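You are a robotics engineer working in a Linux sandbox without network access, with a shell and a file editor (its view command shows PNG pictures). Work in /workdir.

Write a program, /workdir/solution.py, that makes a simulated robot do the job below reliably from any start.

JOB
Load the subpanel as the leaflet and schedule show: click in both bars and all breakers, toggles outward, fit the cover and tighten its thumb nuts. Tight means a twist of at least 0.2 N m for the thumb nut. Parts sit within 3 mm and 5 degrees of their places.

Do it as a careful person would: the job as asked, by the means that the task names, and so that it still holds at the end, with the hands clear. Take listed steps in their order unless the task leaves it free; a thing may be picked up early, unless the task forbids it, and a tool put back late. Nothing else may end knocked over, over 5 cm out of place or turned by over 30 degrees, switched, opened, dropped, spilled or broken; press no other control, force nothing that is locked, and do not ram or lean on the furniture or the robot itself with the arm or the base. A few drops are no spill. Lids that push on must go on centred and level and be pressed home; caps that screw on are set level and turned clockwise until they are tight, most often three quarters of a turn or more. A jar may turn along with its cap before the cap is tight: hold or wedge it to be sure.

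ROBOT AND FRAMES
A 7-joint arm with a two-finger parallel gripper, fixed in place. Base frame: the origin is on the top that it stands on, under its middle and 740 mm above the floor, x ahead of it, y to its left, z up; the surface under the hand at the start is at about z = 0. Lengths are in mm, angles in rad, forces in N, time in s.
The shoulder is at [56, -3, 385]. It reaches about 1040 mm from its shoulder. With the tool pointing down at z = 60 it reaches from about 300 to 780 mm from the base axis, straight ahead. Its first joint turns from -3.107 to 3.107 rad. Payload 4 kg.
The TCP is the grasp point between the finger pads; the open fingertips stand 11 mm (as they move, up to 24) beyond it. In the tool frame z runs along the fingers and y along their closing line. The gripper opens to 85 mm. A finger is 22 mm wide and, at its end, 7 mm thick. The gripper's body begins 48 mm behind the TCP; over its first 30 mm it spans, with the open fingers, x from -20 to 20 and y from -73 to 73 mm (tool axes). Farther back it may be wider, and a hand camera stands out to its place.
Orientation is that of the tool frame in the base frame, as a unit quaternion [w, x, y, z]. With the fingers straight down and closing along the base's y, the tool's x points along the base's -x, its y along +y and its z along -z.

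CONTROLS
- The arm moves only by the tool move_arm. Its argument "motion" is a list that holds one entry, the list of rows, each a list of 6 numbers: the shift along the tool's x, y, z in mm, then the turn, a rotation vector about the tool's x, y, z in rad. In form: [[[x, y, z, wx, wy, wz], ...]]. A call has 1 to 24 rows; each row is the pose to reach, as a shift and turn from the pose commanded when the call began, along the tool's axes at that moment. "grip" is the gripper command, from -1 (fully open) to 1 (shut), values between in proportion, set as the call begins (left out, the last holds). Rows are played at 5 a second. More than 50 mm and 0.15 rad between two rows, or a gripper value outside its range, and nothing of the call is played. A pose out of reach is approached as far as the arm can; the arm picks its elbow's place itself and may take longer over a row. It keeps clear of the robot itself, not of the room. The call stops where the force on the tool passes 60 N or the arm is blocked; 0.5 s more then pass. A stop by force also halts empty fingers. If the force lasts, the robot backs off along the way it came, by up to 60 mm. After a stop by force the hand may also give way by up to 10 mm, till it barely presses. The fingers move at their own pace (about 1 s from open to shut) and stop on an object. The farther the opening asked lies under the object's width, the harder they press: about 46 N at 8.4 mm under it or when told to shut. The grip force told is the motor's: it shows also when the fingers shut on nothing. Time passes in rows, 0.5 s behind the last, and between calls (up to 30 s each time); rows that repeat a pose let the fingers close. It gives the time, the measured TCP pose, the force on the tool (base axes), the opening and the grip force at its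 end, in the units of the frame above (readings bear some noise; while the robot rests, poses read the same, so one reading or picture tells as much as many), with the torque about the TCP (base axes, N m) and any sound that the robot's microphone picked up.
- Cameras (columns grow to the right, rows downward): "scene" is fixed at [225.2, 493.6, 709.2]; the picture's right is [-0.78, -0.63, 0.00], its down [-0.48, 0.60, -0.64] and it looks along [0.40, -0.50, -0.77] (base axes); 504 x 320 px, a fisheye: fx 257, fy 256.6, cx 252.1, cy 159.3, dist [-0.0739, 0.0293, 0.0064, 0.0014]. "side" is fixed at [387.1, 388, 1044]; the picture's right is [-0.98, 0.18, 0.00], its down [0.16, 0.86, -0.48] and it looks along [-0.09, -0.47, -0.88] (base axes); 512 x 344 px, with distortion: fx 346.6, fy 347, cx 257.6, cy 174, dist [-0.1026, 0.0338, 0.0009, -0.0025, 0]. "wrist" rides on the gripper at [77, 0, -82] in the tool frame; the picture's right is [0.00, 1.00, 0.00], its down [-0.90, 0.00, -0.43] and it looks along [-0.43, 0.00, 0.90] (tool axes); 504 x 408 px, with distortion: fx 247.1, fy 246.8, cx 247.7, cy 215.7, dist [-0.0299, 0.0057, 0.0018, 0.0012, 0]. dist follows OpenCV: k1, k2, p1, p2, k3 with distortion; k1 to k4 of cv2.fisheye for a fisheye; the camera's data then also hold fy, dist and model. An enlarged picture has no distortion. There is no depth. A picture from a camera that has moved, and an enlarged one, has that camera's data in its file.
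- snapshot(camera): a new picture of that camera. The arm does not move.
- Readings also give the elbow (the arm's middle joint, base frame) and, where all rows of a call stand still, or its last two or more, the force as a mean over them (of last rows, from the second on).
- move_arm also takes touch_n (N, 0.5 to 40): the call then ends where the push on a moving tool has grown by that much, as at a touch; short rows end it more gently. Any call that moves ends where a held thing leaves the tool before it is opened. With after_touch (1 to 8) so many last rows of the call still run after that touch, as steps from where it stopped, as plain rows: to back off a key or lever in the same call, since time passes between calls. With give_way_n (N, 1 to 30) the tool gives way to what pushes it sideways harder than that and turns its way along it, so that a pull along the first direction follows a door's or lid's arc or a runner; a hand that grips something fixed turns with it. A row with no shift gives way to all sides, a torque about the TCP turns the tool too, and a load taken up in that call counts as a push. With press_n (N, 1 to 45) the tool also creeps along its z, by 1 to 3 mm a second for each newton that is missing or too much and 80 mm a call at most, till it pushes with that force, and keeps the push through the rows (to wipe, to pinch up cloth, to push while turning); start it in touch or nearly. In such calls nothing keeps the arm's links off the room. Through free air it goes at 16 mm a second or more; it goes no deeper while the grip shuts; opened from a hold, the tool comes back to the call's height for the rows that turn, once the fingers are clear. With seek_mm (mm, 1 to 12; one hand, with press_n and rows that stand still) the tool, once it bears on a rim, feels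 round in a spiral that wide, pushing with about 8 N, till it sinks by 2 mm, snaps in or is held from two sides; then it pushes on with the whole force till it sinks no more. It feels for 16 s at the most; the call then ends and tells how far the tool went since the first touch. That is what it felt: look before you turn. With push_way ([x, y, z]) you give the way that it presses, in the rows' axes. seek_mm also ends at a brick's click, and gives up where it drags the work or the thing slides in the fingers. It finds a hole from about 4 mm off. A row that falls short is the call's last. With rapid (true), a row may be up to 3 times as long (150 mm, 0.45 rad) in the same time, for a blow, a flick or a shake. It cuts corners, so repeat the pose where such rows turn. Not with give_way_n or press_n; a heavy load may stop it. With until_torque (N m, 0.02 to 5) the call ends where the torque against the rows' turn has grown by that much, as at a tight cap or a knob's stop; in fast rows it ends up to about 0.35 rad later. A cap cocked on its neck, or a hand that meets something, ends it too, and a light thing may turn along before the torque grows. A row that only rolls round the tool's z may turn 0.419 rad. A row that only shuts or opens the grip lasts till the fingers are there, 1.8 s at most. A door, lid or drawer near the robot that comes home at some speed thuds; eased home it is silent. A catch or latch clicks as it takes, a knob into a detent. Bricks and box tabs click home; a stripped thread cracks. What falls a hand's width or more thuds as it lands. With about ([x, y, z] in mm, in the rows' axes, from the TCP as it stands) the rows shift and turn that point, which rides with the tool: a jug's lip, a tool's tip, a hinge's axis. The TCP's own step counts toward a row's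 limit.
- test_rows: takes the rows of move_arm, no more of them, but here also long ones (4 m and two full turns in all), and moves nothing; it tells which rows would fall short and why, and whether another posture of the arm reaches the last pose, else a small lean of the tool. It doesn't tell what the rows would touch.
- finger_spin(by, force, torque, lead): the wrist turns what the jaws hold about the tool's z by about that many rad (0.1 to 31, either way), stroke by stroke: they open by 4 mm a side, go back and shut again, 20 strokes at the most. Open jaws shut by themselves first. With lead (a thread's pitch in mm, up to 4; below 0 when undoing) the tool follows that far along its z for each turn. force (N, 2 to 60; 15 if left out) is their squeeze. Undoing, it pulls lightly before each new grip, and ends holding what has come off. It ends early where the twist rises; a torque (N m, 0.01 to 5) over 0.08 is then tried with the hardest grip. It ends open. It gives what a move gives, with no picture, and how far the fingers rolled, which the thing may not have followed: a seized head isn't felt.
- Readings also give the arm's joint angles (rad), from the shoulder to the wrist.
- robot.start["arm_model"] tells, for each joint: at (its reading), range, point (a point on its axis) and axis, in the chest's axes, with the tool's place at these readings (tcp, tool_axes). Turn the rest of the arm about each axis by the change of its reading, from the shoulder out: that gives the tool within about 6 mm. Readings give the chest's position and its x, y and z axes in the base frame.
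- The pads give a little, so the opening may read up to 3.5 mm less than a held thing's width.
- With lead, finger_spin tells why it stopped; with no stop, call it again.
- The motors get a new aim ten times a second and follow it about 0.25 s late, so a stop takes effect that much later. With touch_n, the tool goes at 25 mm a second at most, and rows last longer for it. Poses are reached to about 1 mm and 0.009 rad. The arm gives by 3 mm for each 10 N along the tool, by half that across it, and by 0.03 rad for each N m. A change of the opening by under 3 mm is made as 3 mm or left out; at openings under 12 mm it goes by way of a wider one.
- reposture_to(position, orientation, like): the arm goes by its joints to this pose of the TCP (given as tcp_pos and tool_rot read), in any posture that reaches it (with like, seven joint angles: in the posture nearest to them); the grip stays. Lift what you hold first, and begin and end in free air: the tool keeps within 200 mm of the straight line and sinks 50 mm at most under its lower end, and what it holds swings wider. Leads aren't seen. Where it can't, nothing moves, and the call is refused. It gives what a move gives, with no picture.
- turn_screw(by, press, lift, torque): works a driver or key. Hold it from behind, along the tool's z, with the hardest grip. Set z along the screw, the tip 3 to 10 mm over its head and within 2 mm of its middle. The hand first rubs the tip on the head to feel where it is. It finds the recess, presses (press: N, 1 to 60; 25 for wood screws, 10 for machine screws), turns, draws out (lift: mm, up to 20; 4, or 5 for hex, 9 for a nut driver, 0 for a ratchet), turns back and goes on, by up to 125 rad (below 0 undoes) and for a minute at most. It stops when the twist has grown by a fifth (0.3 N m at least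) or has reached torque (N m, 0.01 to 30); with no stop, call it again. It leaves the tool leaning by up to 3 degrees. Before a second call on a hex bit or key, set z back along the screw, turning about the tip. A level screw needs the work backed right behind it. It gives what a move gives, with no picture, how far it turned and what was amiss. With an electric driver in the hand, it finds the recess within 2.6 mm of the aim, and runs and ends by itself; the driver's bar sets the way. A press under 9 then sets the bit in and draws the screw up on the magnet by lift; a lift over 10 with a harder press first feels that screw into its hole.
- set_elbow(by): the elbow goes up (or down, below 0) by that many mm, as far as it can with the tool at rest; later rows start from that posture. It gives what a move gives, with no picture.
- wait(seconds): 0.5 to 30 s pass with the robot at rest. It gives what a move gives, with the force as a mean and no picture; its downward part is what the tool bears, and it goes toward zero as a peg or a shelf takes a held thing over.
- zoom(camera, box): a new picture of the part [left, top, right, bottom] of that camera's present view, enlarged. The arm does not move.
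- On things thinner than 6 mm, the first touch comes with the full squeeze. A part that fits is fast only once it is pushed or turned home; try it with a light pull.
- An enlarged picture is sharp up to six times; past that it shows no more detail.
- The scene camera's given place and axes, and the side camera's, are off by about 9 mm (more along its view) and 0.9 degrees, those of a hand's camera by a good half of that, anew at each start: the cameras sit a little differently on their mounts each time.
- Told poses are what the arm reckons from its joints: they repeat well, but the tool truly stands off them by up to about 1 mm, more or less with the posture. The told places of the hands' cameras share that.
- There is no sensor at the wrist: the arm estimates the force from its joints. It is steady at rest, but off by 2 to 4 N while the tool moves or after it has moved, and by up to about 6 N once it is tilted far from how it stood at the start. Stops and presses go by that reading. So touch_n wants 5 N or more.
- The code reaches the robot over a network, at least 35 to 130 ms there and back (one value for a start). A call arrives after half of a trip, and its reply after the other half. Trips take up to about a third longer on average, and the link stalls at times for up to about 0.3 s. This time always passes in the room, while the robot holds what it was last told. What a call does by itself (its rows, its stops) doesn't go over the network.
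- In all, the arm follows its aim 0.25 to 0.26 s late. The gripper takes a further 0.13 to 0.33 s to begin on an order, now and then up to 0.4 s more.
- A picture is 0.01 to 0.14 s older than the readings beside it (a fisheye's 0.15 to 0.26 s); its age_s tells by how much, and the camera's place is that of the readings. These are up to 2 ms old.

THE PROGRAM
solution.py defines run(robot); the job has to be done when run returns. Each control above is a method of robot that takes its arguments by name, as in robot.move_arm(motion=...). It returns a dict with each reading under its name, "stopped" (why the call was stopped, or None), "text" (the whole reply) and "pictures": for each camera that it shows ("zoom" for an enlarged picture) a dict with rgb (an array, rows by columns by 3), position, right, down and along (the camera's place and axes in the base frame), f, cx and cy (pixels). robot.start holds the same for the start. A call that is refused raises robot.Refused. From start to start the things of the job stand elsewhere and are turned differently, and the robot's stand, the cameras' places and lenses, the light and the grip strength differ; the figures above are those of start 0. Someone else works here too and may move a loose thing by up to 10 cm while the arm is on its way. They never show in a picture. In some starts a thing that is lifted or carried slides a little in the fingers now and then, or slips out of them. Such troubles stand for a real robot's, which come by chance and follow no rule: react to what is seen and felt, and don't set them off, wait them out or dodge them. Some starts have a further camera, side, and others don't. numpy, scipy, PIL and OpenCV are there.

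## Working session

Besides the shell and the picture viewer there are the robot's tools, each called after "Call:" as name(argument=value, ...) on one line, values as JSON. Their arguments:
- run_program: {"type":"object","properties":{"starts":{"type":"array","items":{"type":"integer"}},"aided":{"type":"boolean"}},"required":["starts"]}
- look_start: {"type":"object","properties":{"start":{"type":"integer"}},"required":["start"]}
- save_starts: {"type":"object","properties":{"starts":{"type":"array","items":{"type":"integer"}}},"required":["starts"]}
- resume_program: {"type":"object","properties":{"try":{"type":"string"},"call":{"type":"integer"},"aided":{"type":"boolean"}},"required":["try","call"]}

Start 0 reads:
time: 0.0
tcp_pos: [325.0, -389.0, 313.3]
tool_rot: [0.0, 0.0, 1.0, 0.0]
ft_force: [0.0, 0.0, 0.0]
torque: [0.0, 0.0, 0.0]
opening: 85.2
finger_force: 0.0
joint angles: [-0.941, 0.463, 0.054, 1.562, -0.026, 1.117, -2.142]
elbow: [166.9, -155.0, 761.4]
chest position: [-0.1, -0.1, 384.7]
chest axes: [[1.0, 0.0004, 0.0], [-0.0004, 1.0, 0.0], [0.0, 0.0, 1.0]]
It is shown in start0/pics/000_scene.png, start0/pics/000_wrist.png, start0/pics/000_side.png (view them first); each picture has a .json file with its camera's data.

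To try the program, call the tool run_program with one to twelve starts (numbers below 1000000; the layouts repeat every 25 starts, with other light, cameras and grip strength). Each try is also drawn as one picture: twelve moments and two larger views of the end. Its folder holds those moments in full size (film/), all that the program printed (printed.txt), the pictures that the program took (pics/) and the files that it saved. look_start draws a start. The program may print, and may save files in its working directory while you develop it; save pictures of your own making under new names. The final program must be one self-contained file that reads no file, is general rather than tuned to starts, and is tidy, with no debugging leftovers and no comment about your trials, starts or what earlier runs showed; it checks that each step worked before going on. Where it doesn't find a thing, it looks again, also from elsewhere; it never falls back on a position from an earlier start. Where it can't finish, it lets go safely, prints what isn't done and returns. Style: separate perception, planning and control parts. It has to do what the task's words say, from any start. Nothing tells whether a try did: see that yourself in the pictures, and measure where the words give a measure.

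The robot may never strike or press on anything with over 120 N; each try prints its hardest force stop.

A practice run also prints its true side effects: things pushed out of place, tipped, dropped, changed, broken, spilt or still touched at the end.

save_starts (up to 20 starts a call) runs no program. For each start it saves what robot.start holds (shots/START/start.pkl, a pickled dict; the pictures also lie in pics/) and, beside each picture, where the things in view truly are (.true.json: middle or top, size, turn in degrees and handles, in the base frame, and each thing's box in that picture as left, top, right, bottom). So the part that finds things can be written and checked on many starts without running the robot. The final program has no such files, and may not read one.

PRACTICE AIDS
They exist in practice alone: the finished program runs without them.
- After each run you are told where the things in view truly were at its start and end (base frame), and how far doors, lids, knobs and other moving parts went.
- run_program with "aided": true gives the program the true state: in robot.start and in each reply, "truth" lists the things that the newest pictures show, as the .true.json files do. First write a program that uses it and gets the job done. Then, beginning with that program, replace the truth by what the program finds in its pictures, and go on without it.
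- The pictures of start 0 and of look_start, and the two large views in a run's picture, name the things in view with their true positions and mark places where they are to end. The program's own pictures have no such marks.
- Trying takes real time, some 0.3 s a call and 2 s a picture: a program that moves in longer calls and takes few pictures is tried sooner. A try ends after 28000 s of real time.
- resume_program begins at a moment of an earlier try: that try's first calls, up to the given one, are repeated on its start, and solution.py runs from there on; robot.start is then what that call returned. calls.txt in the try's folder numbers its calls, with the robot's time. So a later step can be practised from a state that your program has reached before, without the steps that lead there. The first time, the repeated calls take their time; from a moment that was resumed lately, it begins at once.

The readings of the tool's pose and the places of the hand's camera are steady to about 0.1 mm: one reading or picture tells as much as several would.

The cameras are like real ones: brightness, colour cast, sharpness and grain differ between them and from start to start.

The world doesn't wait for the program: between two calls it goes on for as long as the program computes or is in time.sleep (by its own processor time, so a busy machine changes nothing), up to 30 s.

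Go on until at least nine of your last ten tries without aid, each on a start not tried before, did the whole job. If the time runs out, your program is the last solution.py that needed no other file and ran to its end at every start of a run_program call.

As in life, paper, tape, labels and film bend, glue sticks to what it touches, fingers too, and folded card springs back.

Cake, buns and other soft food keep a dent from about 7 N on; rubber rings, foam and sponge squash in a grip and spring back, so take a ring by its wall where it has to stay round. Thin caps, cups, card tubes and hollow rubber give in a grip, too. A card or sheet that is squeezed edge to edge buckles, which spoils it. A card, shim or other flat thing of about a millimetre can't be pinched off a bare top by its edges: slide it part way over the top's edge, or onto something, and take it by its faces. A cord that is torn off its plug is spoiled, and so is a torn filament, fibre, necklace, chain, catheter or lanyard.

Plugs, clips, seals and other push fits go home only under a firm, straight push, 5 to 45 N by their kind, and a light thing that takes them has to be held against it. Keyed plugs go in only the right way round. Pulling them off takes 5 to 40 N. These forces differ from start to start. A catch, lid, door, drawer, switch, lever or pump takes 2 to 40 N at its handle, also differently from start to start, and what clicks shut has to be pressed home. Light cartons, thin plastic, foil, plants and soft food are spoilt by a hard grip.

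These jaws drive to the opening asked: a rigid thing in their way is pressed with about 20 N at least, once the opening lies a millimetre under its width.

```bash
cd /workdir; ls -laR . | head -50; cat start0/pics/*.json; nproc; free -g; python3 -c "import cv2, scipy, numpy; print(cv2.__version__, scipy.__version__, numpy.__version__)"; pip list 2>/dev/null
```

```text
.:
total 16
drwxr-xr-x  4 agent agent 4096 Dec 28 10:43 .
drwxr-xr-x 22 root  root  4096 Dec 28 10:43 ..
drwxr-xr-x  2 agent agent 4096 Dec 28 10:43 pics
drwxr-xr-x  3 agent agent 4096 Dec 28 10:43 start0

./pics:
total 8
drwxr-xr-x 2 agent agent 4096 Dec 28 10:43 .
drwxr-xr-x 4 agent agent 4096 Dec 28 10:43 ..

./start0:
total 12
drwxr-xr-x 3 agent agent 4096 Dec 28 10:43 .
drwxr-xr-x 4 agent agent 4096 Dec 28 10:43 ..
drwxr-xr-x 2 agent agent 4096 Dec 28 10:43 pics

./start0/pics:
total 968
drwxr-xr-x 2 agent agent   4096 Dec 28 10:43 .
drwxr-xr-x 3 agent agent   4096 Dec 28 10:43 ..
-rw-r--r-- 1 agent agent    271 Jan  1  1970 000_scene.json
-rw-r--r-- 1 agent agent 250778 Jan  1  1970 000_scene.png
-rw-r--r-- 1 agent agent    274 Jan  1  1970 000_side.json
-rw-r--r-- 1 agent agent 327444 Jan  1  1970 000_side.png
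-rw-r--r-- 1 agent agent    271 Jan  1  1970 000_wrist.json
-rw-r--r-- 1 agent agent 388958 Jan  1  1970 000_wrist.png
{"position": [225.2, 493.6, 709.2], "right": [-0.7777, -0.6286, 0.0], "down": [-0.4813, 0.5955, -0.6432], "along": [0.4043, -0.5002, -0.7657], "f": 257.0, "cx": 252.1, "cy": 159.3, "fy": 256.6, "dist": [-0.0739, 0.0293, 0.0064, 0.0014], "model": "fisheye", "age_s": 0.23}{"position": [387.1, 388.0, 1044.0], "right": [-0.9836, 0.1806, 0.0], "down": [0.1586, 0.8636, -0.4786], "along": [-0.0864, -0.4707, -0.878], "f": 346.6, "cx": 257.6, "cy": 174.0, "fy": 347.0, "dist": [-0.1026, 0.0338, 0.0009, -0.0025, 0], "model": "radial", "age_s": 0.066}{"position": [248.9, -389.5, 394.4], "right": [-0.0012, 1.0, 0.0004], "down": [0.9028, 0.0009, 0.4301], "along": [0.4301, 0.0009, -0.9028], "f": 247.1, "cx": 247.7, "cy": 215.7, "fy": 246.8, "dist": [-0.0299, 0.0057, 0.0018, 0.0012, 0], "model": "radial", "age_s": 0.042}2
               total        used        free      shared  buff/cache   available
Mem:               3           0           3           0           0           3
Swap:              0           0           0
4.12.0 1.16.1 2.3.5
```

View /workdir/start0/pics/000_scene.png

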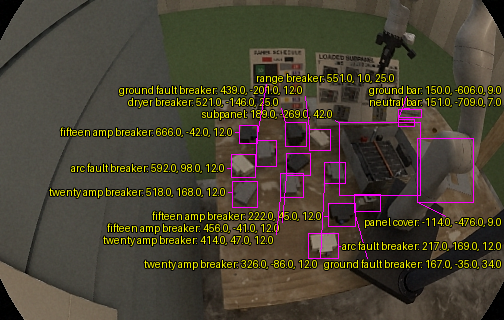

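View /workdir/start0/pics/000_wrist.png

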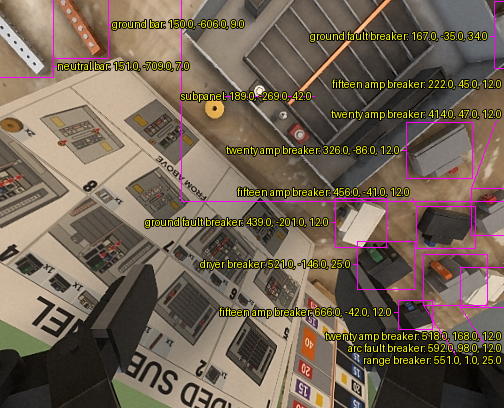

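View /workdir/start0/pics/000_side.png

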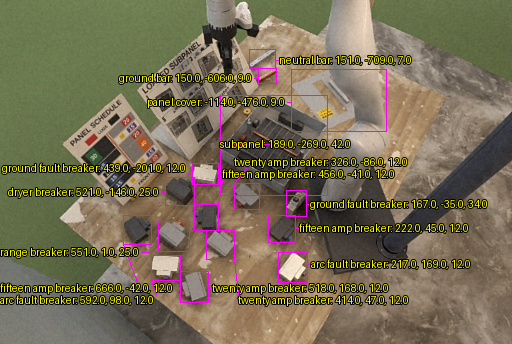

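Call:
save_starts(starts=[0,1,2,3,4,5,6,7,8,9,10,11,12,13,14,15,16,17,18,19])

```text
shots/0: start.pkl, pics/000_scene.true.json, pics/000_wrist.true.json, pics/000_side.true.json
shots/1: start.pkl, pics/000_scene.true.json, pics/000_wrist.true.json, pics/000_side.true.json
shots/2: start.pkl, pics/000_scene.true.json, pics/000_wrist.true.json, pics/000_side.true.json
shots/3: start.pkl, pics/000_scene.true.json, pics/000_wrist.true.json, pics/000_side.true.json
shots/4: start.pkl, pics/000_scene.true.json, pics/000_wrist.true.json, pics/000_side.true.json
shots/5: start.pkl, pics/000_scene.true.json, pics/000_wrist.true.json, pics/000_side.true.json
shots/6: start.pkl, pics/000_scene.true.json, pics/000_wrist.true.json, pics/000_side.true.json
shots/7: start.pkl, pics/000_scene.true.json, pics/000_wrist.true.json, pics/000_side.true.json
shots/8: start.pkl, pics/000_scene.true.json, pics/000_wrist.true.json, pics/000_side.true.json
shots/9: start.pkl, pics/000_scene.true.json, pics/000_wrist.true.json, pics/000_side.true.json
shots/10: start.pkl, pics/000_scene.true.json, pics/000_wrist.true.json, pics/000_side.true.json
shots/11: start.pkl, pics/000_scene.true.json, pics/000_wrist.true.json, pics/000_side.true.json
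shots/12: start.pkl, pics/000_scene.true.json, pics/000_wrist.true.json, pics/000_side.true.json
shots/13: start.pkl, pics/000_scene.true.json, pics/000_wrist.true.json, pics/000_side.true.json
shots/14: start.pkl, pics/000_scene.true.json, pics/000_wrist.true.json, pics/000_side.true.json
shots/15: start.pkl, pics/000_scene.true.json, pics/000_wrist.true.json, pics/000_side.true.json
shots/16: start.pkl, pics/000_scene.true.json, pics/000_wrist.true.json, pics/000_side.true.json
shots/17: start.pkl, pics/000_scene.true.json, pics/000_wrist.true.json, pics/000_side.true.json
shots/18: start.pkl, pics/000_scene.true.json, pics/000_wrist.true.json, pics/000_side.true.json
shots/19: start.pkl, pics/000_scene.true.json, pics/000_wrist.true.json, pics/000_side.true.json
```

Call:
save_starts(starts=[20,21,22,23,24])

```text
shots/20: start.pkl, pics/000_scene.true.json, pics/000_wrist.true.json, pics/000_side.true.json
shots/21: start.pkl, pics/000_scene.true.json, pics/000_wrist.true.json, pics/000_side.true.json
shots/22: start.pkl, pics/000_scene.true.json, pics/000_wrist.true.json, pics/000_side.true.json
shots/23: start.pkl, pics/000_scene.true.json, pics/000_wrist.true.json, pics/000_side.true.json
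shots/24: start.pkl, pics/000_scene.true.json, pics/000_wrist.true.json, pics/000_side.true.json
```

```bash
cd /workdir; ls -R shots/0; cat shots/0/pics/000_side.true.json; echo; python3 -c "
import pickle
d=pickle.load(open('shots/0/start.pkl','rb'))
for k,v in d.items():
    if k=='pictures':
        for c,p in v.items(): print(c,{kk:(vv if kk!='rgb' else vv.shape) for kk,vv in p.items()})
    else: print(k,v)
"
```

```text
shots/0:
pics
start.pkl

shots/0/pics:
000_scene.json
000_scene.png
000_scene.true.json
000_side.json
000_side.png
000_side.true.json
000_wrist.json
000_wrist.png
000_wrist.true.json
{"time_s": 0.0, "things": [{"name": "subpanel", "centre": [189.0, -269.0, 42.0], "size": [290.0, 250.0, 84.0], "yaw": -134.0, "tilt": 0, "foot_top_z": [0.0, 84.0], "box": [220, 95, 327, 195]}, {"name": "panel cover", "centre": [-114.0, -476.0, 9.0], "size": [290.0, 250.0, 18.0], "yaw": -161.0, "tilt": 0, "foot_top_z": [0.0, 18.0], "box": [291, 69, 386, 131]}, {"name": "neutral bar", "centre": [151.0, -709.0, 7.0], "size": [14.0, 140.0, 18.0], "yaw": -55.0, "tilt": 90, "foot_top_z": [0.0, 14.0], "box": [249, 49, 275, 68]}, {"name": "ground bar", "centre": [150.0, -606.0, 9.0], "size": [14.0, 90.0, 18.0], "yaw": -62.0, "tilt": 0, "foot_top_z": [0.0, 18.0], "box": [258, 68, 276, 83]}, {"name": "dryer breaker", "centre": [521.0, -146.0, 25.0], "size": [76.0, 50.0, 68.0], "yaw": -44.0, "tilt": 90, "foot_top_z": [0.0, 50.0], "box": [165, 177, 194, 205]}, {"name": "fifteen amp breaker", "centre": [222.0, 45.0, 12.0], "size": [76.0, 25.0, 68.0], "yaw": -141.0, "tilt": 90, "foot_top_z": [0.0, 25.0], "box": [268, 215, 295, 242]}, {"name": "ground fault breaker", "centre": [167.0, -35.0, 34.0], "size": [76.0, 25.0, 68.0], "yaw": -137.0, "tilt": 0, "foot_top_z": [0.0, 68.0], "box":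 [286, 190, 306, 216]}, {"name": "fifteen amp breaker", "centre": [666.0, -42.0, 12.0], "size": [76.0, 25.0, 68.0], "yaw": -61.0, "tilt": 90, "foot_top_z": [0.0, 25.0], "box": [123, 215, 151, 244]}, {"name": "fifteen amp breaker", "centre": [456.0, -41.0, 12.0], "size": [76.0, 25.0, 68.0], "yaw": 80.0, "tilt": 90, "foot_top_z": [0.0, 25.0], "box": [194, 204, 218, 230]}, {"name": "ground fault breaker", "centre": [439.0, -201.0, 12.0], "size": [76.0, 25.0, 68.0], "yaw": -20.0, "tilt": 90, "foot_top_z": [0.0, 25.0], "box": [192, 163, 218, 184]}, {"name": "twenty amp breaker", "centre": [518.0, 168.0, 12.0], "size": [76.0, 25.0, 68.0], "yaw": 100.0, "tilt": 90, "foot_top_z": [0.0, 25.0], "box": [180, 271, 208, 302]}, {"name": "arc fault breaker", "centre": [592.0, 98.0, 12.0], "size": [76.0, 25.0, 68.0], "yaw": 166.0, "tilt": 90, "foot_top_z": [0.0, 25.0], "box": [151, 255, 180, 280]}, {"name": "twenty amp breaker", "centre": [414.0, 47.0, 12.0], "size": [76.0, 25.0, 68.0], "yaw": -48.0, "tilt": 90, "foot_top_z": [0.0, 25.0], "box": [206, 230, 234, 259]}, {"name": "range breaker", "centre": [551.0, 1.0, 25.0], "size": [76.0, 50.0, 68.0], "yaw": -46.0, "tilt": 90, "foot_top_z": [0.0, 50.0], "box": [158, 221, 189, 251]}, {"name": "arc fault breaker", "centre": [217.0, 169.0, 12.0], "size": [76.0, 25.0, 68.0], "yaw": -138.0, "tilt": 90, "foot_top_z": [0.0, 25.0], "box": [278, 252, 307, 282]}, {"name": "twenty amp breaker", "centre": [326.0, -86.0, 12.0], "size": [76.0, 25.0, 68.0], "yaw": 126.0, "tilt": 90, "foot_top_z": [0.0, 25.0], "box": [234, 183, 259, 209]}]}
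stopped None
text time: 0.0
tcp_pos: [325.0, -389.0, 313.3]
tool_rot: [0.0, 0.0, 1.0, 0.0]
ft_force: [0.0, 0.0, 0.0]
torque: [0.0, 0.0, 0.0]
opening: 85.2
finger_force: 0.0
joint angles: [-0.941, 0.463, 0.054, 1.562, -0.026, 1.117, -2.142]
elbow: [166.9, -155.0, 761.4]
chest position: [-0.1, -0.1, 384.7]
chest axes: [[1.0, 0.0004, 0.0], [-0.0004, 1.0, 0.0], [0.0, 0.0, 1.0]]
time 0.0
tcp_pos [325.0, -389.0, 313.3]
tool_rot [0.0, 0.0, 1.0, 0.0]
ft_force [0.0, 0.0, 0.0]
torque [0.0, 0.0, 0.0]
opening 85.2
finger_force 0.0
joint angles [-0.941, 0.463, 0.054, 1.562, -0.026, 1.117, -2.142]
elbow [166.9, -155.0, 761.4]
chest position [-0.1, -0.1, 384.7]
chest axes [[1.0, 0.0004, 0.0], [-0.0004, 1.0, 0.0], [0.0, 0.0, 1.0]]
scene {'position': array([225.2, 493.6, 709.2]), 'right': array([-0.7777, -0.6286,  0.    ]), 'down': array([-0.4813,  0.5955, -0.6432]), 'along': array([ 0.4043, -0.5002, -0.7657]), 'f': 257.0, 'cx': 252.1, 'cy': 159.3, 'fy': 256.6, 'dist': array([-0.0739,  0.0293,  0.0064,  0.0014]), 'model': 'fisheye', 'age_s': 0.23, 'rgb': (320, 504, 3)}
wrist {'position': array([ 248.9, -389.5,  394.4]), 'right': array([-1.2e-03,  1.0e+00,  4.0e-04]), 'down': array([9.028e-01, 9.000e-04, 4.301e-01]), 'along': array([ 4.301e-01,  9.000e-04, -9.028e-01]), 'f': 247.1, 'cx': 247.7, 'cy': 215.7, 'fy': 246.8, 'dist': array([-0.0299,  0.0057,  0.0018,  0.0012,  0.    ]), 'model': 'radial', 'age_s': 0.042, 'rgb': (408, 504, 3)}
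side {'position': array([ 387.1,  388. , 1044. ]), 'right': array([-0.9836,  0.1806,  0.    ]), 'down': array([ 0.1586,  0.8636, -0.4786]), 'along': array([-0.0864, -0.4707, -0.878 ]), 'f': 346.6, 'cx': 257.6, 'cy': 174.0, 'fy': 347.0, 'dist': array([-0.1026,  0.0338,  0.0009, -0.0025,  0.    ]), 'model': 'radial', 'age_s': 0.066, 'rgb': (344, 512, 3)}
arm_model {'at': [-0.94038, 0.46321, 0.05323, 1.56294, -0.02653, 1.11631, -2.14187], 'range': [[-3.05433, 3.05433], [-2.19911, 2.19911], [-3.05433, 3.05433], [0.03491, 2.53073], [-3.05433, 3.05433], [-2.04204, 2.04204], [-3.05433, 3.05433]], 'point': [[60.0, 0.0, -128.3], [55.7, -3.2, 0.0], [105.9, -82.9, 188.2], [166.6, -155.3, 376.3], [273.2, -309.3, 284.6], [324.8, -389.3, 238.1], [324.9, -389.2, 70.7]], 'axis': [[0.0, 0.0, 1.0], [0.8078, 0.5894, 0.0], [-0.2634, 0.3609, -0.8946], [0.8347, 0.5501, -0.0238], [-0.4857, 0.7559, 0.4391], [0.8413, 0.5405, 0.0001], [0.0, -0.0001, 1.0]], 'slides': [False, False, False, False, False, False, False], 'tcp': [324.9, -389.2, -71.4], 'tool_axes': [[-1.0, 0.0, 0.0], [0.0, 1.0, 0.0001], [0.0, 0.0001, -1.0]]}
```

```bash
cd /workdir; mkdir -p tmp; python3 -c "
import pickle, cv2, numpy as np
ims=[]
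for s in range(25):
    d=pickle.load(open(f'shots/{s}/start.pkl','rb'))
    print(s, d['tcp_pos'], d['tool_rot'], {c:(p['rgb'].shape[:2], p['model'] if 'model' in p else None, round(p['f']), p['position'].tolist()) for c,p in d['pictures'].items()})
d=pickle.load(open(f'shots/0/start.pkl','rb'))
for c,p in d['pictures'].items():
    cv2.imwrite(f'tmp/s0_{c}.png', cv2.resize(p['rgb'][:,:,::-1],None,fx=3,fy=3,interpolation=cv2.INTER_CUBIC))
"
```

```text
0 [325.0, -389.0, 313.3] [0.0, 0.0, 1.0, 0.0] {'scene': ((320, 504), 'fisheye', 257, [225.2, 493.6, 709.2]), 'wrist': ((408, 504), 'radial', 247, [248.9, -389.5, 394.4]), 'side': ((344, 512), 'radial', 347, [387.1, 388.0, 1044.0])}
1 [455.2, 296.5, 369.0] [0.0, -0.001, 1.0, -0.001] {'scene': ((320, 504), 'fisheye', 257, [57.6, 496.4, 549.4]), 'wrist': ((408, 504), 'radial', 247, [378.7, 295.6, 450.1]), 'side': ((344, 512), 'radial', 400, [-316.1, 720.9, 821.6])}
2 [4.5, 459.3, 340.0] [-0.001, 0.001, 1.0, 0.0] {'scene': ((320, 504), 'fisheye', 257, [402.6, 648.2, 547.1]), 'wrist': ((408, 504), 'radial', 247, [-72.1, 458.8, 421.3]), 'side': ((344, 512), 'radial', 298, [609.7, -362.1, 988.4])}
3 [247.2, 484.0, 292.7] [0.0, 0.0, 1.0, 0.0] {'scene': ((320, 504), 'fisheye', 257, [401.0, 642.9, 548.5]), 'wrist': ((408, 504), 'radial', 247, [170.4, 483.3, 373.9]), 'side': ((344, 512), 'radial', 256, [650.2, -386.4, 1018.3])}
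4 [512.9, 159.8, 299.8] [0.0, 0.001, 1.0, 0.0] {'scene': ((320, 504), 'fisheye', 257, [215.9, -494.4, 708.3]), 'wrist': ((408, 504), 'radial', 247, [435.9, 159.3, 380.8]), 'side': ((344, 512), 'radial', 396, [-252.4, 931.6, 752.6])}
5 [393.1, 317.8, 365.3] [0.0, 0.001, 1.0, 0.001] {'scene': ((320, 504), 'fisheye', 257, [401.9, -642.8, 709.0]), 'wrist': ((408, 504), 'radial', 247, [317.0, 318.4, 446.6]), 'side': ((344, 512), 'radial', 331, [-97.4, 763.9, 938.2])}
6 [543.6, -3.0, 281.8] [0.001, 0.0, 1.0, 0.0] {'scene': ((320, 504), 'fisheye', 257, [218.6, 645.0, 707.4]), 'wrist': ((408, 504), 'radial', 247, [467.2, -2.8, 363.1]), 'side': ((344, 512), 'radial', 340, [-201.3, 779.5, 892.6])}
7 [542.6, -24.7, 311.5] [0.0, 0.0, 1.0, 0.0] {'scene': ((320, 504), 'fisheye', 257, [225.7, -489.0, 556.0]), 'wrist': ((408, 504), 'radial', 247, [465.5, -24.0, 392.6]), 'side': ((344, 512), 'radial', 310, [-8.1, 748.0, 1035.8])}
8 [472.6, 268.8, 320.6] [0.001, 0.0, 1.0, 0.0] {'scene': ((320, 504), 'fisheye', 257, [51.3, 496.0, 547.0]), 'wrist': ((408, 504), 'radial', 247, [395.9, 269.4, 401.9]), 'side': ((344, 512), 'radial', 357, [-79.3, 767.2, 916.0])}
9 [543.7, 10.3, 302.5] [0.002, -0.001, 1.0, 0.0] {'scene': ((320, 504), 'fisheye', 257, [56.2, 496.0, 708.6]), 'wrist': ((408, 504), 'radial', 247, [466.1, 10.9, 383.7]), 'side': ((344, 512), 'radial', 310, [-173.4, 709.4, 935.9])}
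10 [138.9, 438.1, 321.4] [0.0, -0.001, 1.0, 0.0] {'scene': ((320, 504), 'fisheye', 257, [227.2, -640.1, 715.3]), 'wrist': ((408, 504), 'radial', 247, [62.6, 438.4, 402.2]), 'side': ((344, 512), 'radial', 385, [-284.3, 773.8, 954.1])}
11 [502.3, -105.4, 361.1] [0.001, 0.0, 1.0, 0.0] {'scene': ((320, 504), 'fisheye', 257, [229.2, 493.8, 553.1]), 'wrist': ((408, 504), 'radial', 247, [425.1, -104.8, 441.9]), 'side': ((344, 512), 'radial', 299, [502.1, 440.2, 980.2])}
12 [233.6, 360.3, 326.6] [0.0, 0.001, 1.0, 0.001] {'scene': ((320, 504), 'fisheye', 257, [404.9, 645.5, 548.1]), 'wrist': ((408, 504), 'radial', 247, [156.5, 359.5, 407.9]), 'side': ((344, 512), 'radial', 338, [1024.3, -227.8, 685.5])}
13 [70.8, 427.3, 313.5] [0.001, 0.0, 1.0, 0.0] {'scene': ((320, 504), 'fisheye', 257, [216.5, 650.1, 706.7]), 'wrist': ((408, 504), 'radial', 247, [-6.1, 427.7, 394.6]), 'side': ((344, 512), 'radial', 317, [-39.8, 919.6, 950.3])}
14 [482.8, 241.0, 369.2] [0.0, 0.001, 1.0, 0.0] {'scene': ((320, 504), 'fisheye', 257, [217.2, 496.9, 707.0]), 'wrist': ((408, 504), 'radial', 247, [405.5, 241.6, 450.3]), 'side': ((344, 512), 'radial', 344, [-196.7, 842.8, 969.6])}
15 [500.9, -200.0, 310.2] [0.001, 0.0, 1.0, 0.0] {'scene': ((320, 504), 'fisheye', 257, [60.6, -499.4, 712.2]), 'wrist': ((408, 504), 'radial', 247, [424.7, -199.9, 391.0]), 'side': ((344, 512), 'radial', 353, [253.3, 624.2, 1058.4])}
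16 [398.2, 281.2, 269.0] [0.0, 0.0, 1.0, 0.0] {'scene': ((320, 504), 'fisheye', 257, [408.5, -493.2, 712.5]), 'wrist': ((408, 504), 'radial', 247, [320.7, 281.3, 350.3]), 'side': ((344, 512), 'radial', 350, [917.0, 522.8, 979.2])}
17 [410.2, 197.3, 355.4] [0.0, 0.0, 1.0, 0.0] {'scene': ((320, 504), 'fisheye', 257, [229.0, -491.2, 557.3]), 'wrist': ((408, 504), 'radial', 247, [333.4, 196.4, 436.6]), 'side': ((344, 512), 'radial', 328, [-81.6, 848.6, 936.5])}
18 [102.9, 448.1, 284.8] [0.0, 0.0, 1.0, 0.0] {'scene': ((320, 504), 'fisheye', 257, [406.3, -644.8, 709.2]), 'wrist': ((408, 504), 'radial', 247, [25.6, 448.0, 365.8]), 'side': ((344, 512), 'radial', 258, [677.3, -358.3, 963.7])}
19 [256.2, 382.8, 359.2] [0.0, 0.0, 1.0, 0.001] {'scene': ((320, 504), 'fisheye', 257, [401.6, 496.7, 706.8]), 'wrist': ((408, 504), 'radial', 247, [179.1, 381.7, 440.3]), 'side': ((344, 512), 'radial', 421, [626.4, -1220.8, 1374.3])}
20 [335.0, 313.8, 259.4] [0.0, 0.0, 1.0, 0.0] {'scene': ((320, 504), 'fisheye', 257, [393.2, -640.1, 554.8]), 'wrist': ((408, 504), 'radial', 247, [259.0, 313.7, 340.6]), 'side': ((344, 512), 'radial', 346, [839.1, 539.8, 980.3])}
21 [543.5, 22.2, 299.6] [0.002, -0.001, 1.0, 0.0] {'scene': ((320, 504), 'fisheye', 257, [393.1, 647.4, 708.6]), 'wrist': ((408, 504), 'radial', 247, [465.9, 23.0, 380.3]), 'side': ((344, 512), 'radial', 326, [-61.9, 725.1, 976.1])}
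22 [160.6, 409.7, 366.8] [0.0, 0.0, 1.0, 0.0] {'scene': ((320, 504), 'fisheye', 257, [402.1, 649.0, 546.7]), 'wrist': ((408, 504), 'radial', 247, [84.1, 409.5, 448.1]), 'side': ((344, 512), 'radial', 338, [806.4, 701.3, 974.6])}
23 [227.7, 453.9, 348.4] [0.0, 0.0, 1.0, 0.001] {'scene': ((320, 504), 'fisheye', 257, [405.5, -494.6, 708.8]), 'wrist': ((408, 504), 'radial', 247, [151.5, 454.2, 426.9]), 'side': ((344, 512), 'radial', 377, [785.4, -477.0, 1296.5])}
24 [544.7, 1.3, 338.7] [0.001, 0.0, 1.0, 0.0] {'scene': ((320, 504), 'fisheye', 257, [398.1, 640.5, 710.6]), 'wrist': ((408, 504), 'radial', 247, [467.4, 1.8, 419.7]), 'side': ((344, 512), 'radial', 379, [1011.7, 287.1, 942.7])}
```

View /workdir/tmp/s0_side.png

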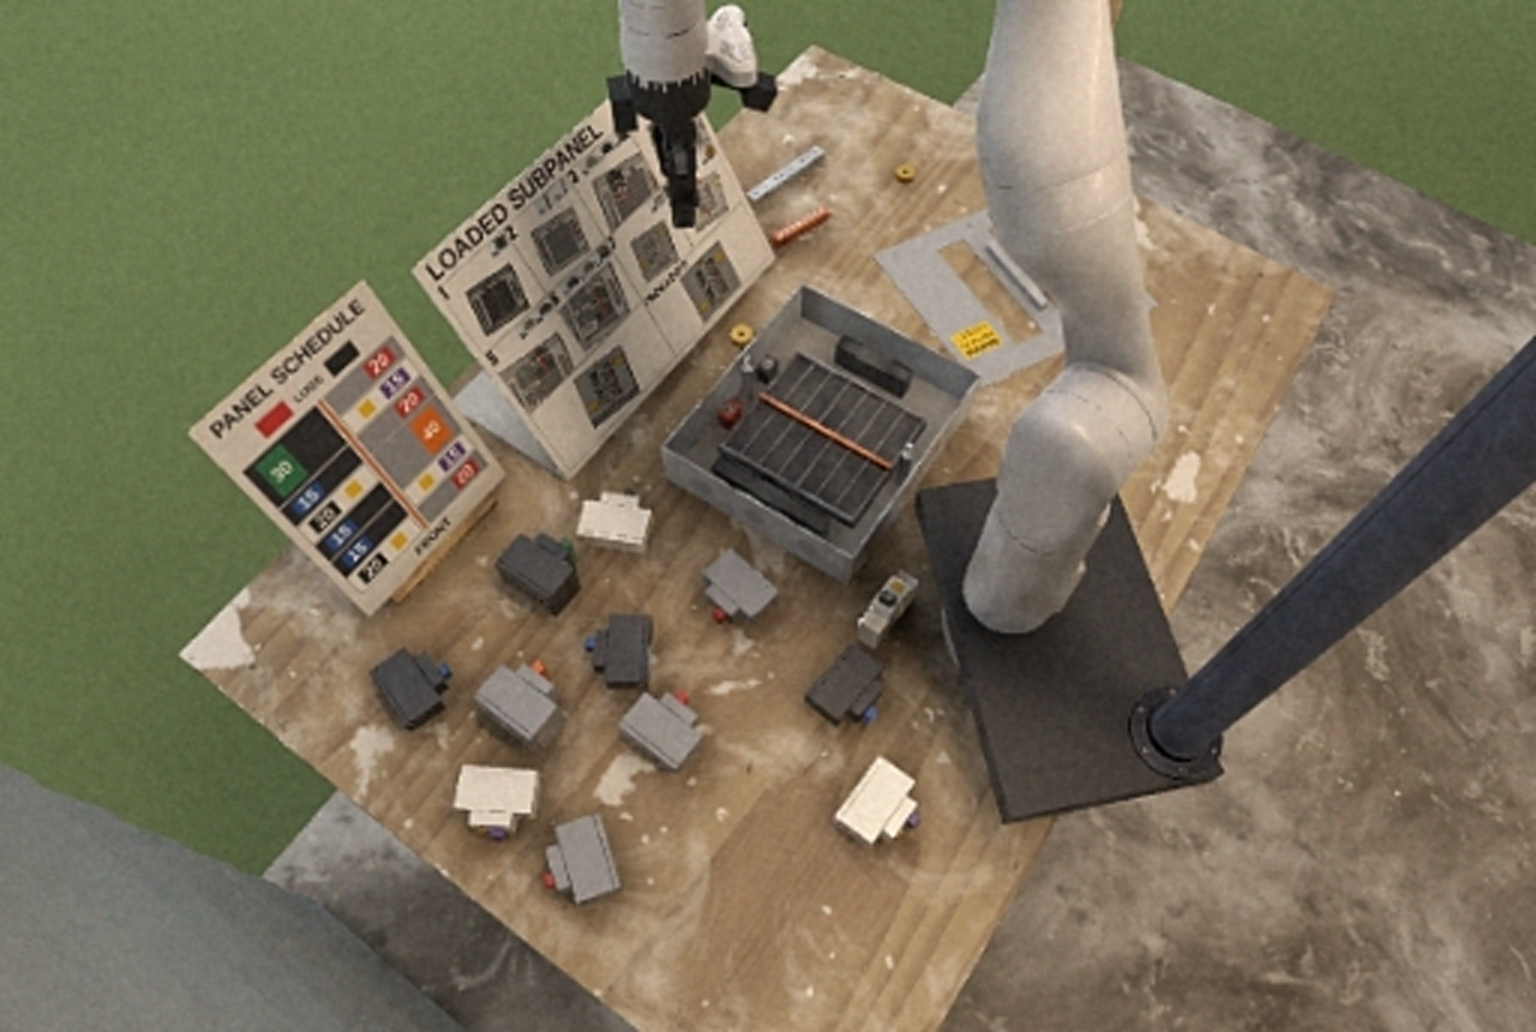

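View /workdir/tmp/s0_wrist.png

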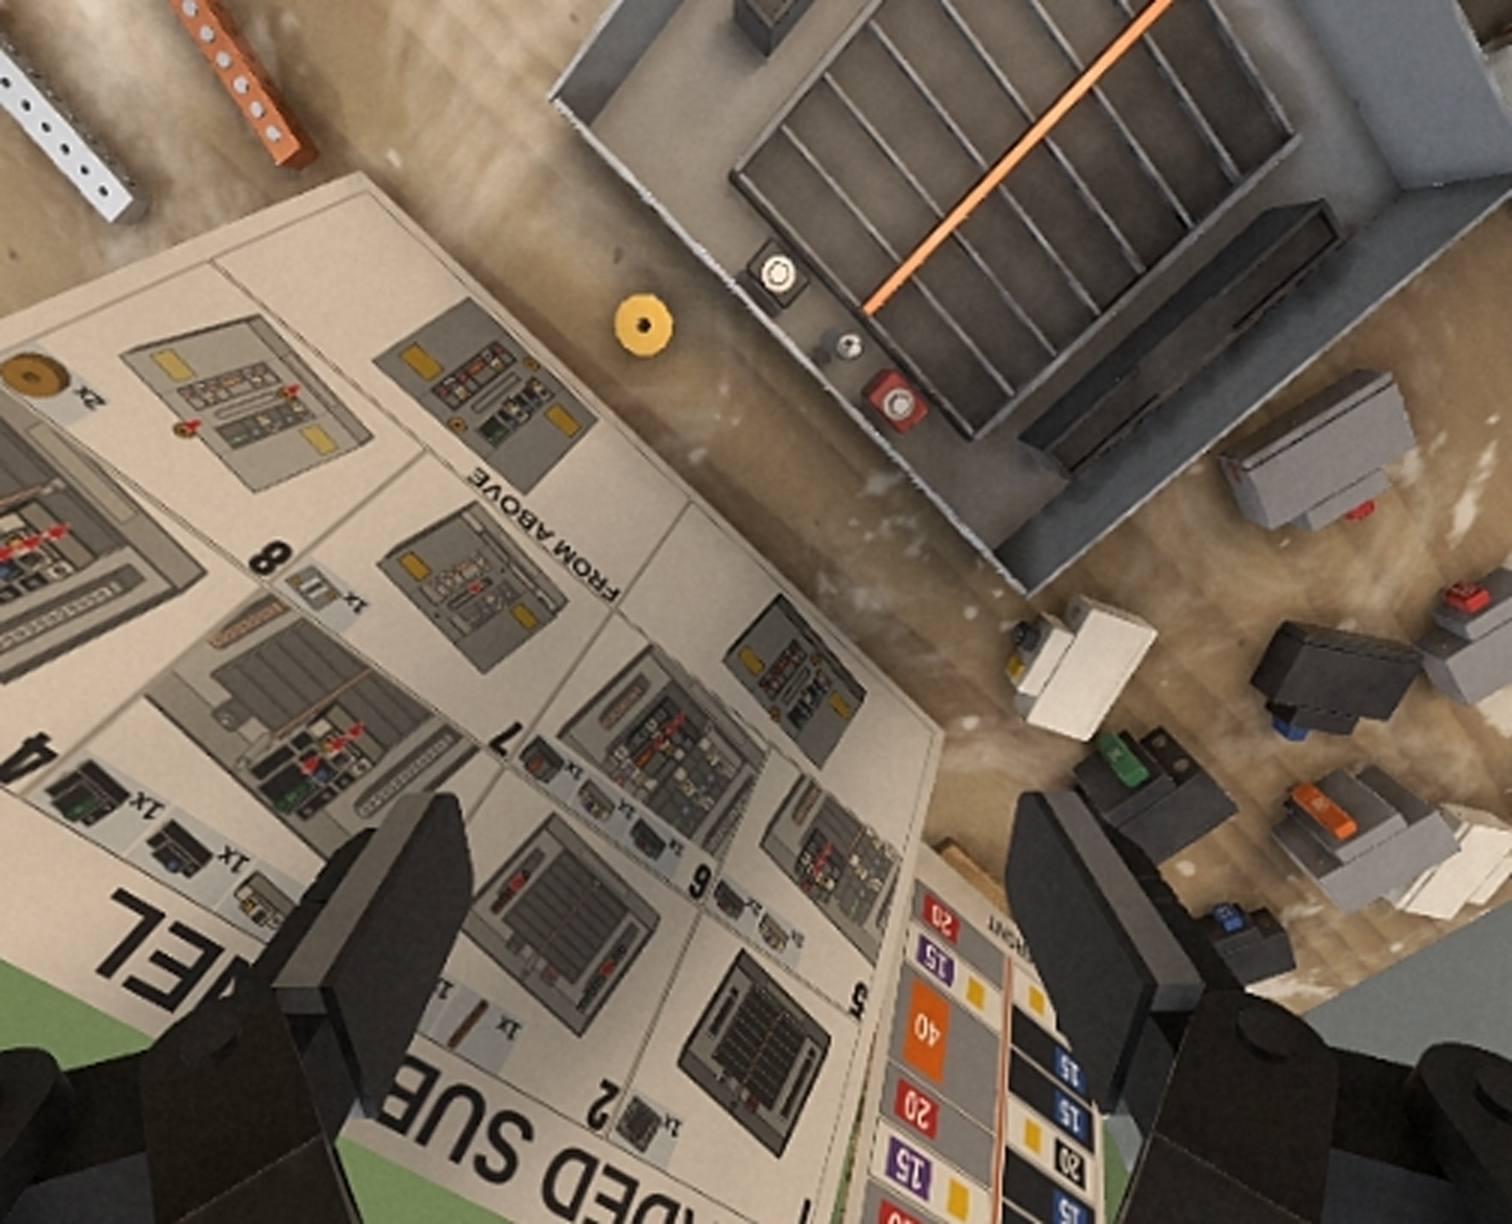

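```bash
cd /workdir; python3 -c "
import pickle, cv2, numpy as np, json
for cam in ['side','scene']:
  for k,rng in enumerate([range(1,13),range(13,25)]):
    ims=[]
    for s in rng:
        d=pickle.load(open(f'shots/{s}/start.pkl','rb'))
        im=d['pictures'][cam]['rgb'][:,:,::-1].copy()
        cv2.putText(im,str(s),(5,20),0,0.7,(0,255,255),2)
        ims.append(im)
    cv2.imwrite(f'tmp/{cam}_m{k}.png', np.vstack([np.hstack(ims[i*3:i*3+3]) for i in range(4)]))
for s in range(25):
    th={}
    for c in ['scene','side','wrist']:
        for t in json.load(open(f'shots/{s}/pics/000_{c}.true.json'))['things']:
            th[(t['name'],tuple(t['centre']))]=t
    br=[t for t in th.values() if 'breaker' in t['name']]
    print(s,len(br),'tilts',sorted([int(t['tilt']) for t in br]), [(t['name'][:7],[int(v) for v in t['centre']],int(t['yaw']),t['tilt']) for t in th.values() if 'breaker' not in t['name']])
"
```

```text
0 12 tilts [0, 90, 90, 90, 90, 90, 90, 90, 90, 90, 90, 90] [('subpane', [189, -269, 42], -134, 0), ('panel c', [-114, -476, 9], -161, 0), ('neutral', [151, -709, 7], -55, 90), ('ground ', [150, -606, 9], -62, 0)]
1 12 tilts [90, 90, 90, 90, 90, 90, 90, 90, 90, 90, 90, 90] [('subpane', [283, 60, 42], -91, 0), ('panel c', [187, -303, 9], -116, 0), ('neutral', [472, -81, 7], 0, 90), ('ground ', [672, -261, 7], 152, 90)]
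2 12 tilts [0, 0, 90, 90, 90, 90, 90, 90, 90, 90, 90, 90] [('subpane', [298, 144, 42], -90, 0), ('panel c', [240, -202, 9], -90, 0), ('neutral', [422, -106, 7], -152, 90), ('ground ', [655, -95, 7], 84, 90)]
3 12 tilts [0, 0, 90, 90, 90, 90, 90, 90, 90, 90, 90, 90] [('subpane', [293, 42, 42], -91, 0), ('panel c', [259, -267, 9], -90, 0), ('neutral', [470, -32, 7], -8, 90), ('ground ', [619, -334, 7], -51, 90)]
4 12 tilts [90, 90, 90, 90, 90, 90, 90, 90, 90, 90, 90, 90] [('subpane', [310, 250, 42], -90, 0), ('panel c', [291, -103, 9], -89, 0), ('neutral', [496, -66, 7], 47, 90), ('ground ', [526, -211, 7], 130, 90)]
5 12 tilts [0, 90, 90, 90, 90, 90, 90, 90, 90, 90, 90, 90] [('subpane', [310, 100, 42], -90, 0), ('panel c', [207, -243, 9], -89, 0), ('neutral', [451, -183, 7], 170, 90), ('ground ', [610, -174, 7], -121, 90)]
6 12 tilts [0, 90, 90, 90, 90, 90, 90, 90, 90, 90, 90, 90] [('subpane', [284, 145, 42], -90, 0), ('panel c', [246, -181, 9], -93, 0), ('neutral', [537, -107, 7], -87, 90), ('ground ', [460, -354, 7], 161, 90)]
7 12 tilts [0, 0, 90, 90, 90, 90, 90, 90, 90, 90, 90, 90] [('subpane', [309, 139, 42], -90, 0), ('panel c', [261, -212, 9], -91, 0), ('neutral', [599, -153, 7], -171, 90), ('ground ', [488, -13, 7], 13, 90)]
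8 12 tilts [0, 90, 90, 90, 90, 90, 90, 90, 90, 90, 90, 90] [('subpane', [310, 100, 42], -90, 0), ('panel c', [254, -234, 9], -92, 0), ('neutral', [469, -1, 7], 7, 90), ('ground ', [503, -310, 7], -79, 90)]
9 12 tilts [0, 90, 90, 90, 90, 90, 90, 90, 90, 90, 90, 90] [('subpane', [269, 106, 42], -86, 0), ('panel c', [260, -247, 9], -83, 0), ('neutral', [441, -73, 9], 11, 0), ('ground ', [592, -215, 7], 142, 90)]
10 12 tilts [90, 90, 90, 90, 90, 90, 90, 90, 90, 90, 90, 90] [('subpane', [310, 150, 42], -90, 0), ('panel c', [259, -209, 9], -97, 0), ('neutral', [490, 1, 9], 9, 0), ('ground ', [538, -364, 7], -6, 90)]
11 12 tilts [0, 0, 90, 90, 90, 90, 90, 90, 90, 90, 90, 90] [('subpane', [276, -207, 42], -135, 0), ('panel c', [-36, -392, 9], -147, 0), ('neutral', [175, -499, 7], 124, 90), ('ground ', [260, -666, 7], -18, 90)]
12 12 tilts [0, 90, 90, 90, 90, 90, 90, 90, 90, 90, 90, 90] [('subpane', [302, 156, 42], -89, 0), ('panel c', [259, -165, 9], 85, 0), ('neutral', [445, -159, 9], 18, 0), ('ground ', [573, -153, 7], 22, 90)]
13 12 tilts [0, 90, 90, 90, 90, 90, 90, 90, 90, 90, 90, 90] [('subpane', [310, 250, 42], -90, 0), ('panel c', [270, -106, 9], -80, 0), ('neutral', [457, -52, 9], -15, 0), ('ground ', [551, -191, 7], 67, 90)]
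14 12 tilts [0, 0, 90, 90, 90, 90, 90, 90, 90, 90, 90, 90] [('subpane', [286, 243, 42], -92, 0), ('panel c', [302, -109, 9], -96, 0), ('neutral', [496, 74, 7], 178, 90), ('ground ', [631, -155, 7], -56, 90)]
15 12 tilts [0, 0, 0, 90, 90, 90, 90, 90, 90, 90, 90, 90] [('subpane', [349, -72, 42], -133, 0), ('panel c', [95, -316, 9], -124, 0), ('neutral', [360, -570, 7], 142, 90), ('ground ', [303, -450, 7], -30, 90)]
16 12 tilts [0, 90, 90, 90, 90, 90, 90, 90, 90, 90, 90, 90] [('subpane', [310, 200, 42], -90, 0), ('panel c', [297, -149, 9], -97, 0), ('neutral', [479, 136, 7], 165, 90), ('ground ', [576, -276, 7], 61, 90)]
17 12 tilts [0, 0, 90, 90, 90, 90, 90, 90, 90, 90, 90, 90] [('subpane', [310, 250, 42], -90, 0), ('panel c', [303, -123, 9], -86, 0), ('neutral', [581, -48, 7], 118, 90), ('ground ', [566, -249, 7], -93, 90)]
18 12 tilts [0, 90, 90, 90, 90, 90, 90, 90, 90, 90, 90, 90] [('subpane', [310, 250, 42], -90, 0), ('panel c', [282, -80, 9], -100, 0), ('neutral', [488, 65, 7], -173, 90), ('ground ', [558, -253, 7], -116, 90)]
19 12 tilts [0, 0, 90, 90, 90, 90, 90, 90, 90, 90, 90, 90] [('subpane', [298, 41, 42], -93, 0), ('panel c', [280, -297, 9], -82, 0), ('neutral', [473, -67, 7], 12, 90), ('ground ', [577, -303, 7], -19, 90)]
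20 12 tilts [0, 90, 90, 90, 90, 90, 90, 90, 90, 90, 90, 90] [('subpane', [289, 141, 42], -89, 0), ('panel c', [291, -202, 9], -75, 0), ('neutral', [477, -42, 9], -1, 0), ('ground ', [546, -127, 7], 173, 90)]
21 12 tilts [0, 0, 90, 90, 90, 90, 90, 90, 90, 90, 90, 90] [('subpane', [310, 150, 42], -90, 0), ('panel c', [236, -241, 9], 88, 0), ('neutral', [288, -52, 7], -80, 90), ('ground ', [486, -209, 7], -15, 90)]
22 12 tilts [0, 0, 90, 90, 90, 90, 90, 90, 90, 90, 90, 90] [('subpane', [292, 195, 42], -88, 0), ('panel c', [274, -157, 9], -85, 0), ('neutral', [504, -47, 9], 5, 0), ('ground ', [500, -338, 7], 128, 90)]
23 12 tilts [90, 90, 90, 90, 90, 90, 90, 90, 90, 90, 90, 90] [('subpane', [291, 192, 42], -89, 0), ('panel c', [300, -147, 9], -86, 0), ('neutral', [599, -80, 7], -98, 90), ('ground ', [504, -289, 7], 45, 90)]
24 12 tilts [90, 90, 90, 90, 90, 90, 90, 90, 90, 90, 90, 90] [('subpane', [275, 141, 42], -87, 0), ('panel c', [234, -202, 9], -91, 0), ('neutral', [487, -148, 9], 8, 0), ('ground ', [539, -273, 7], -120, 90)]
```

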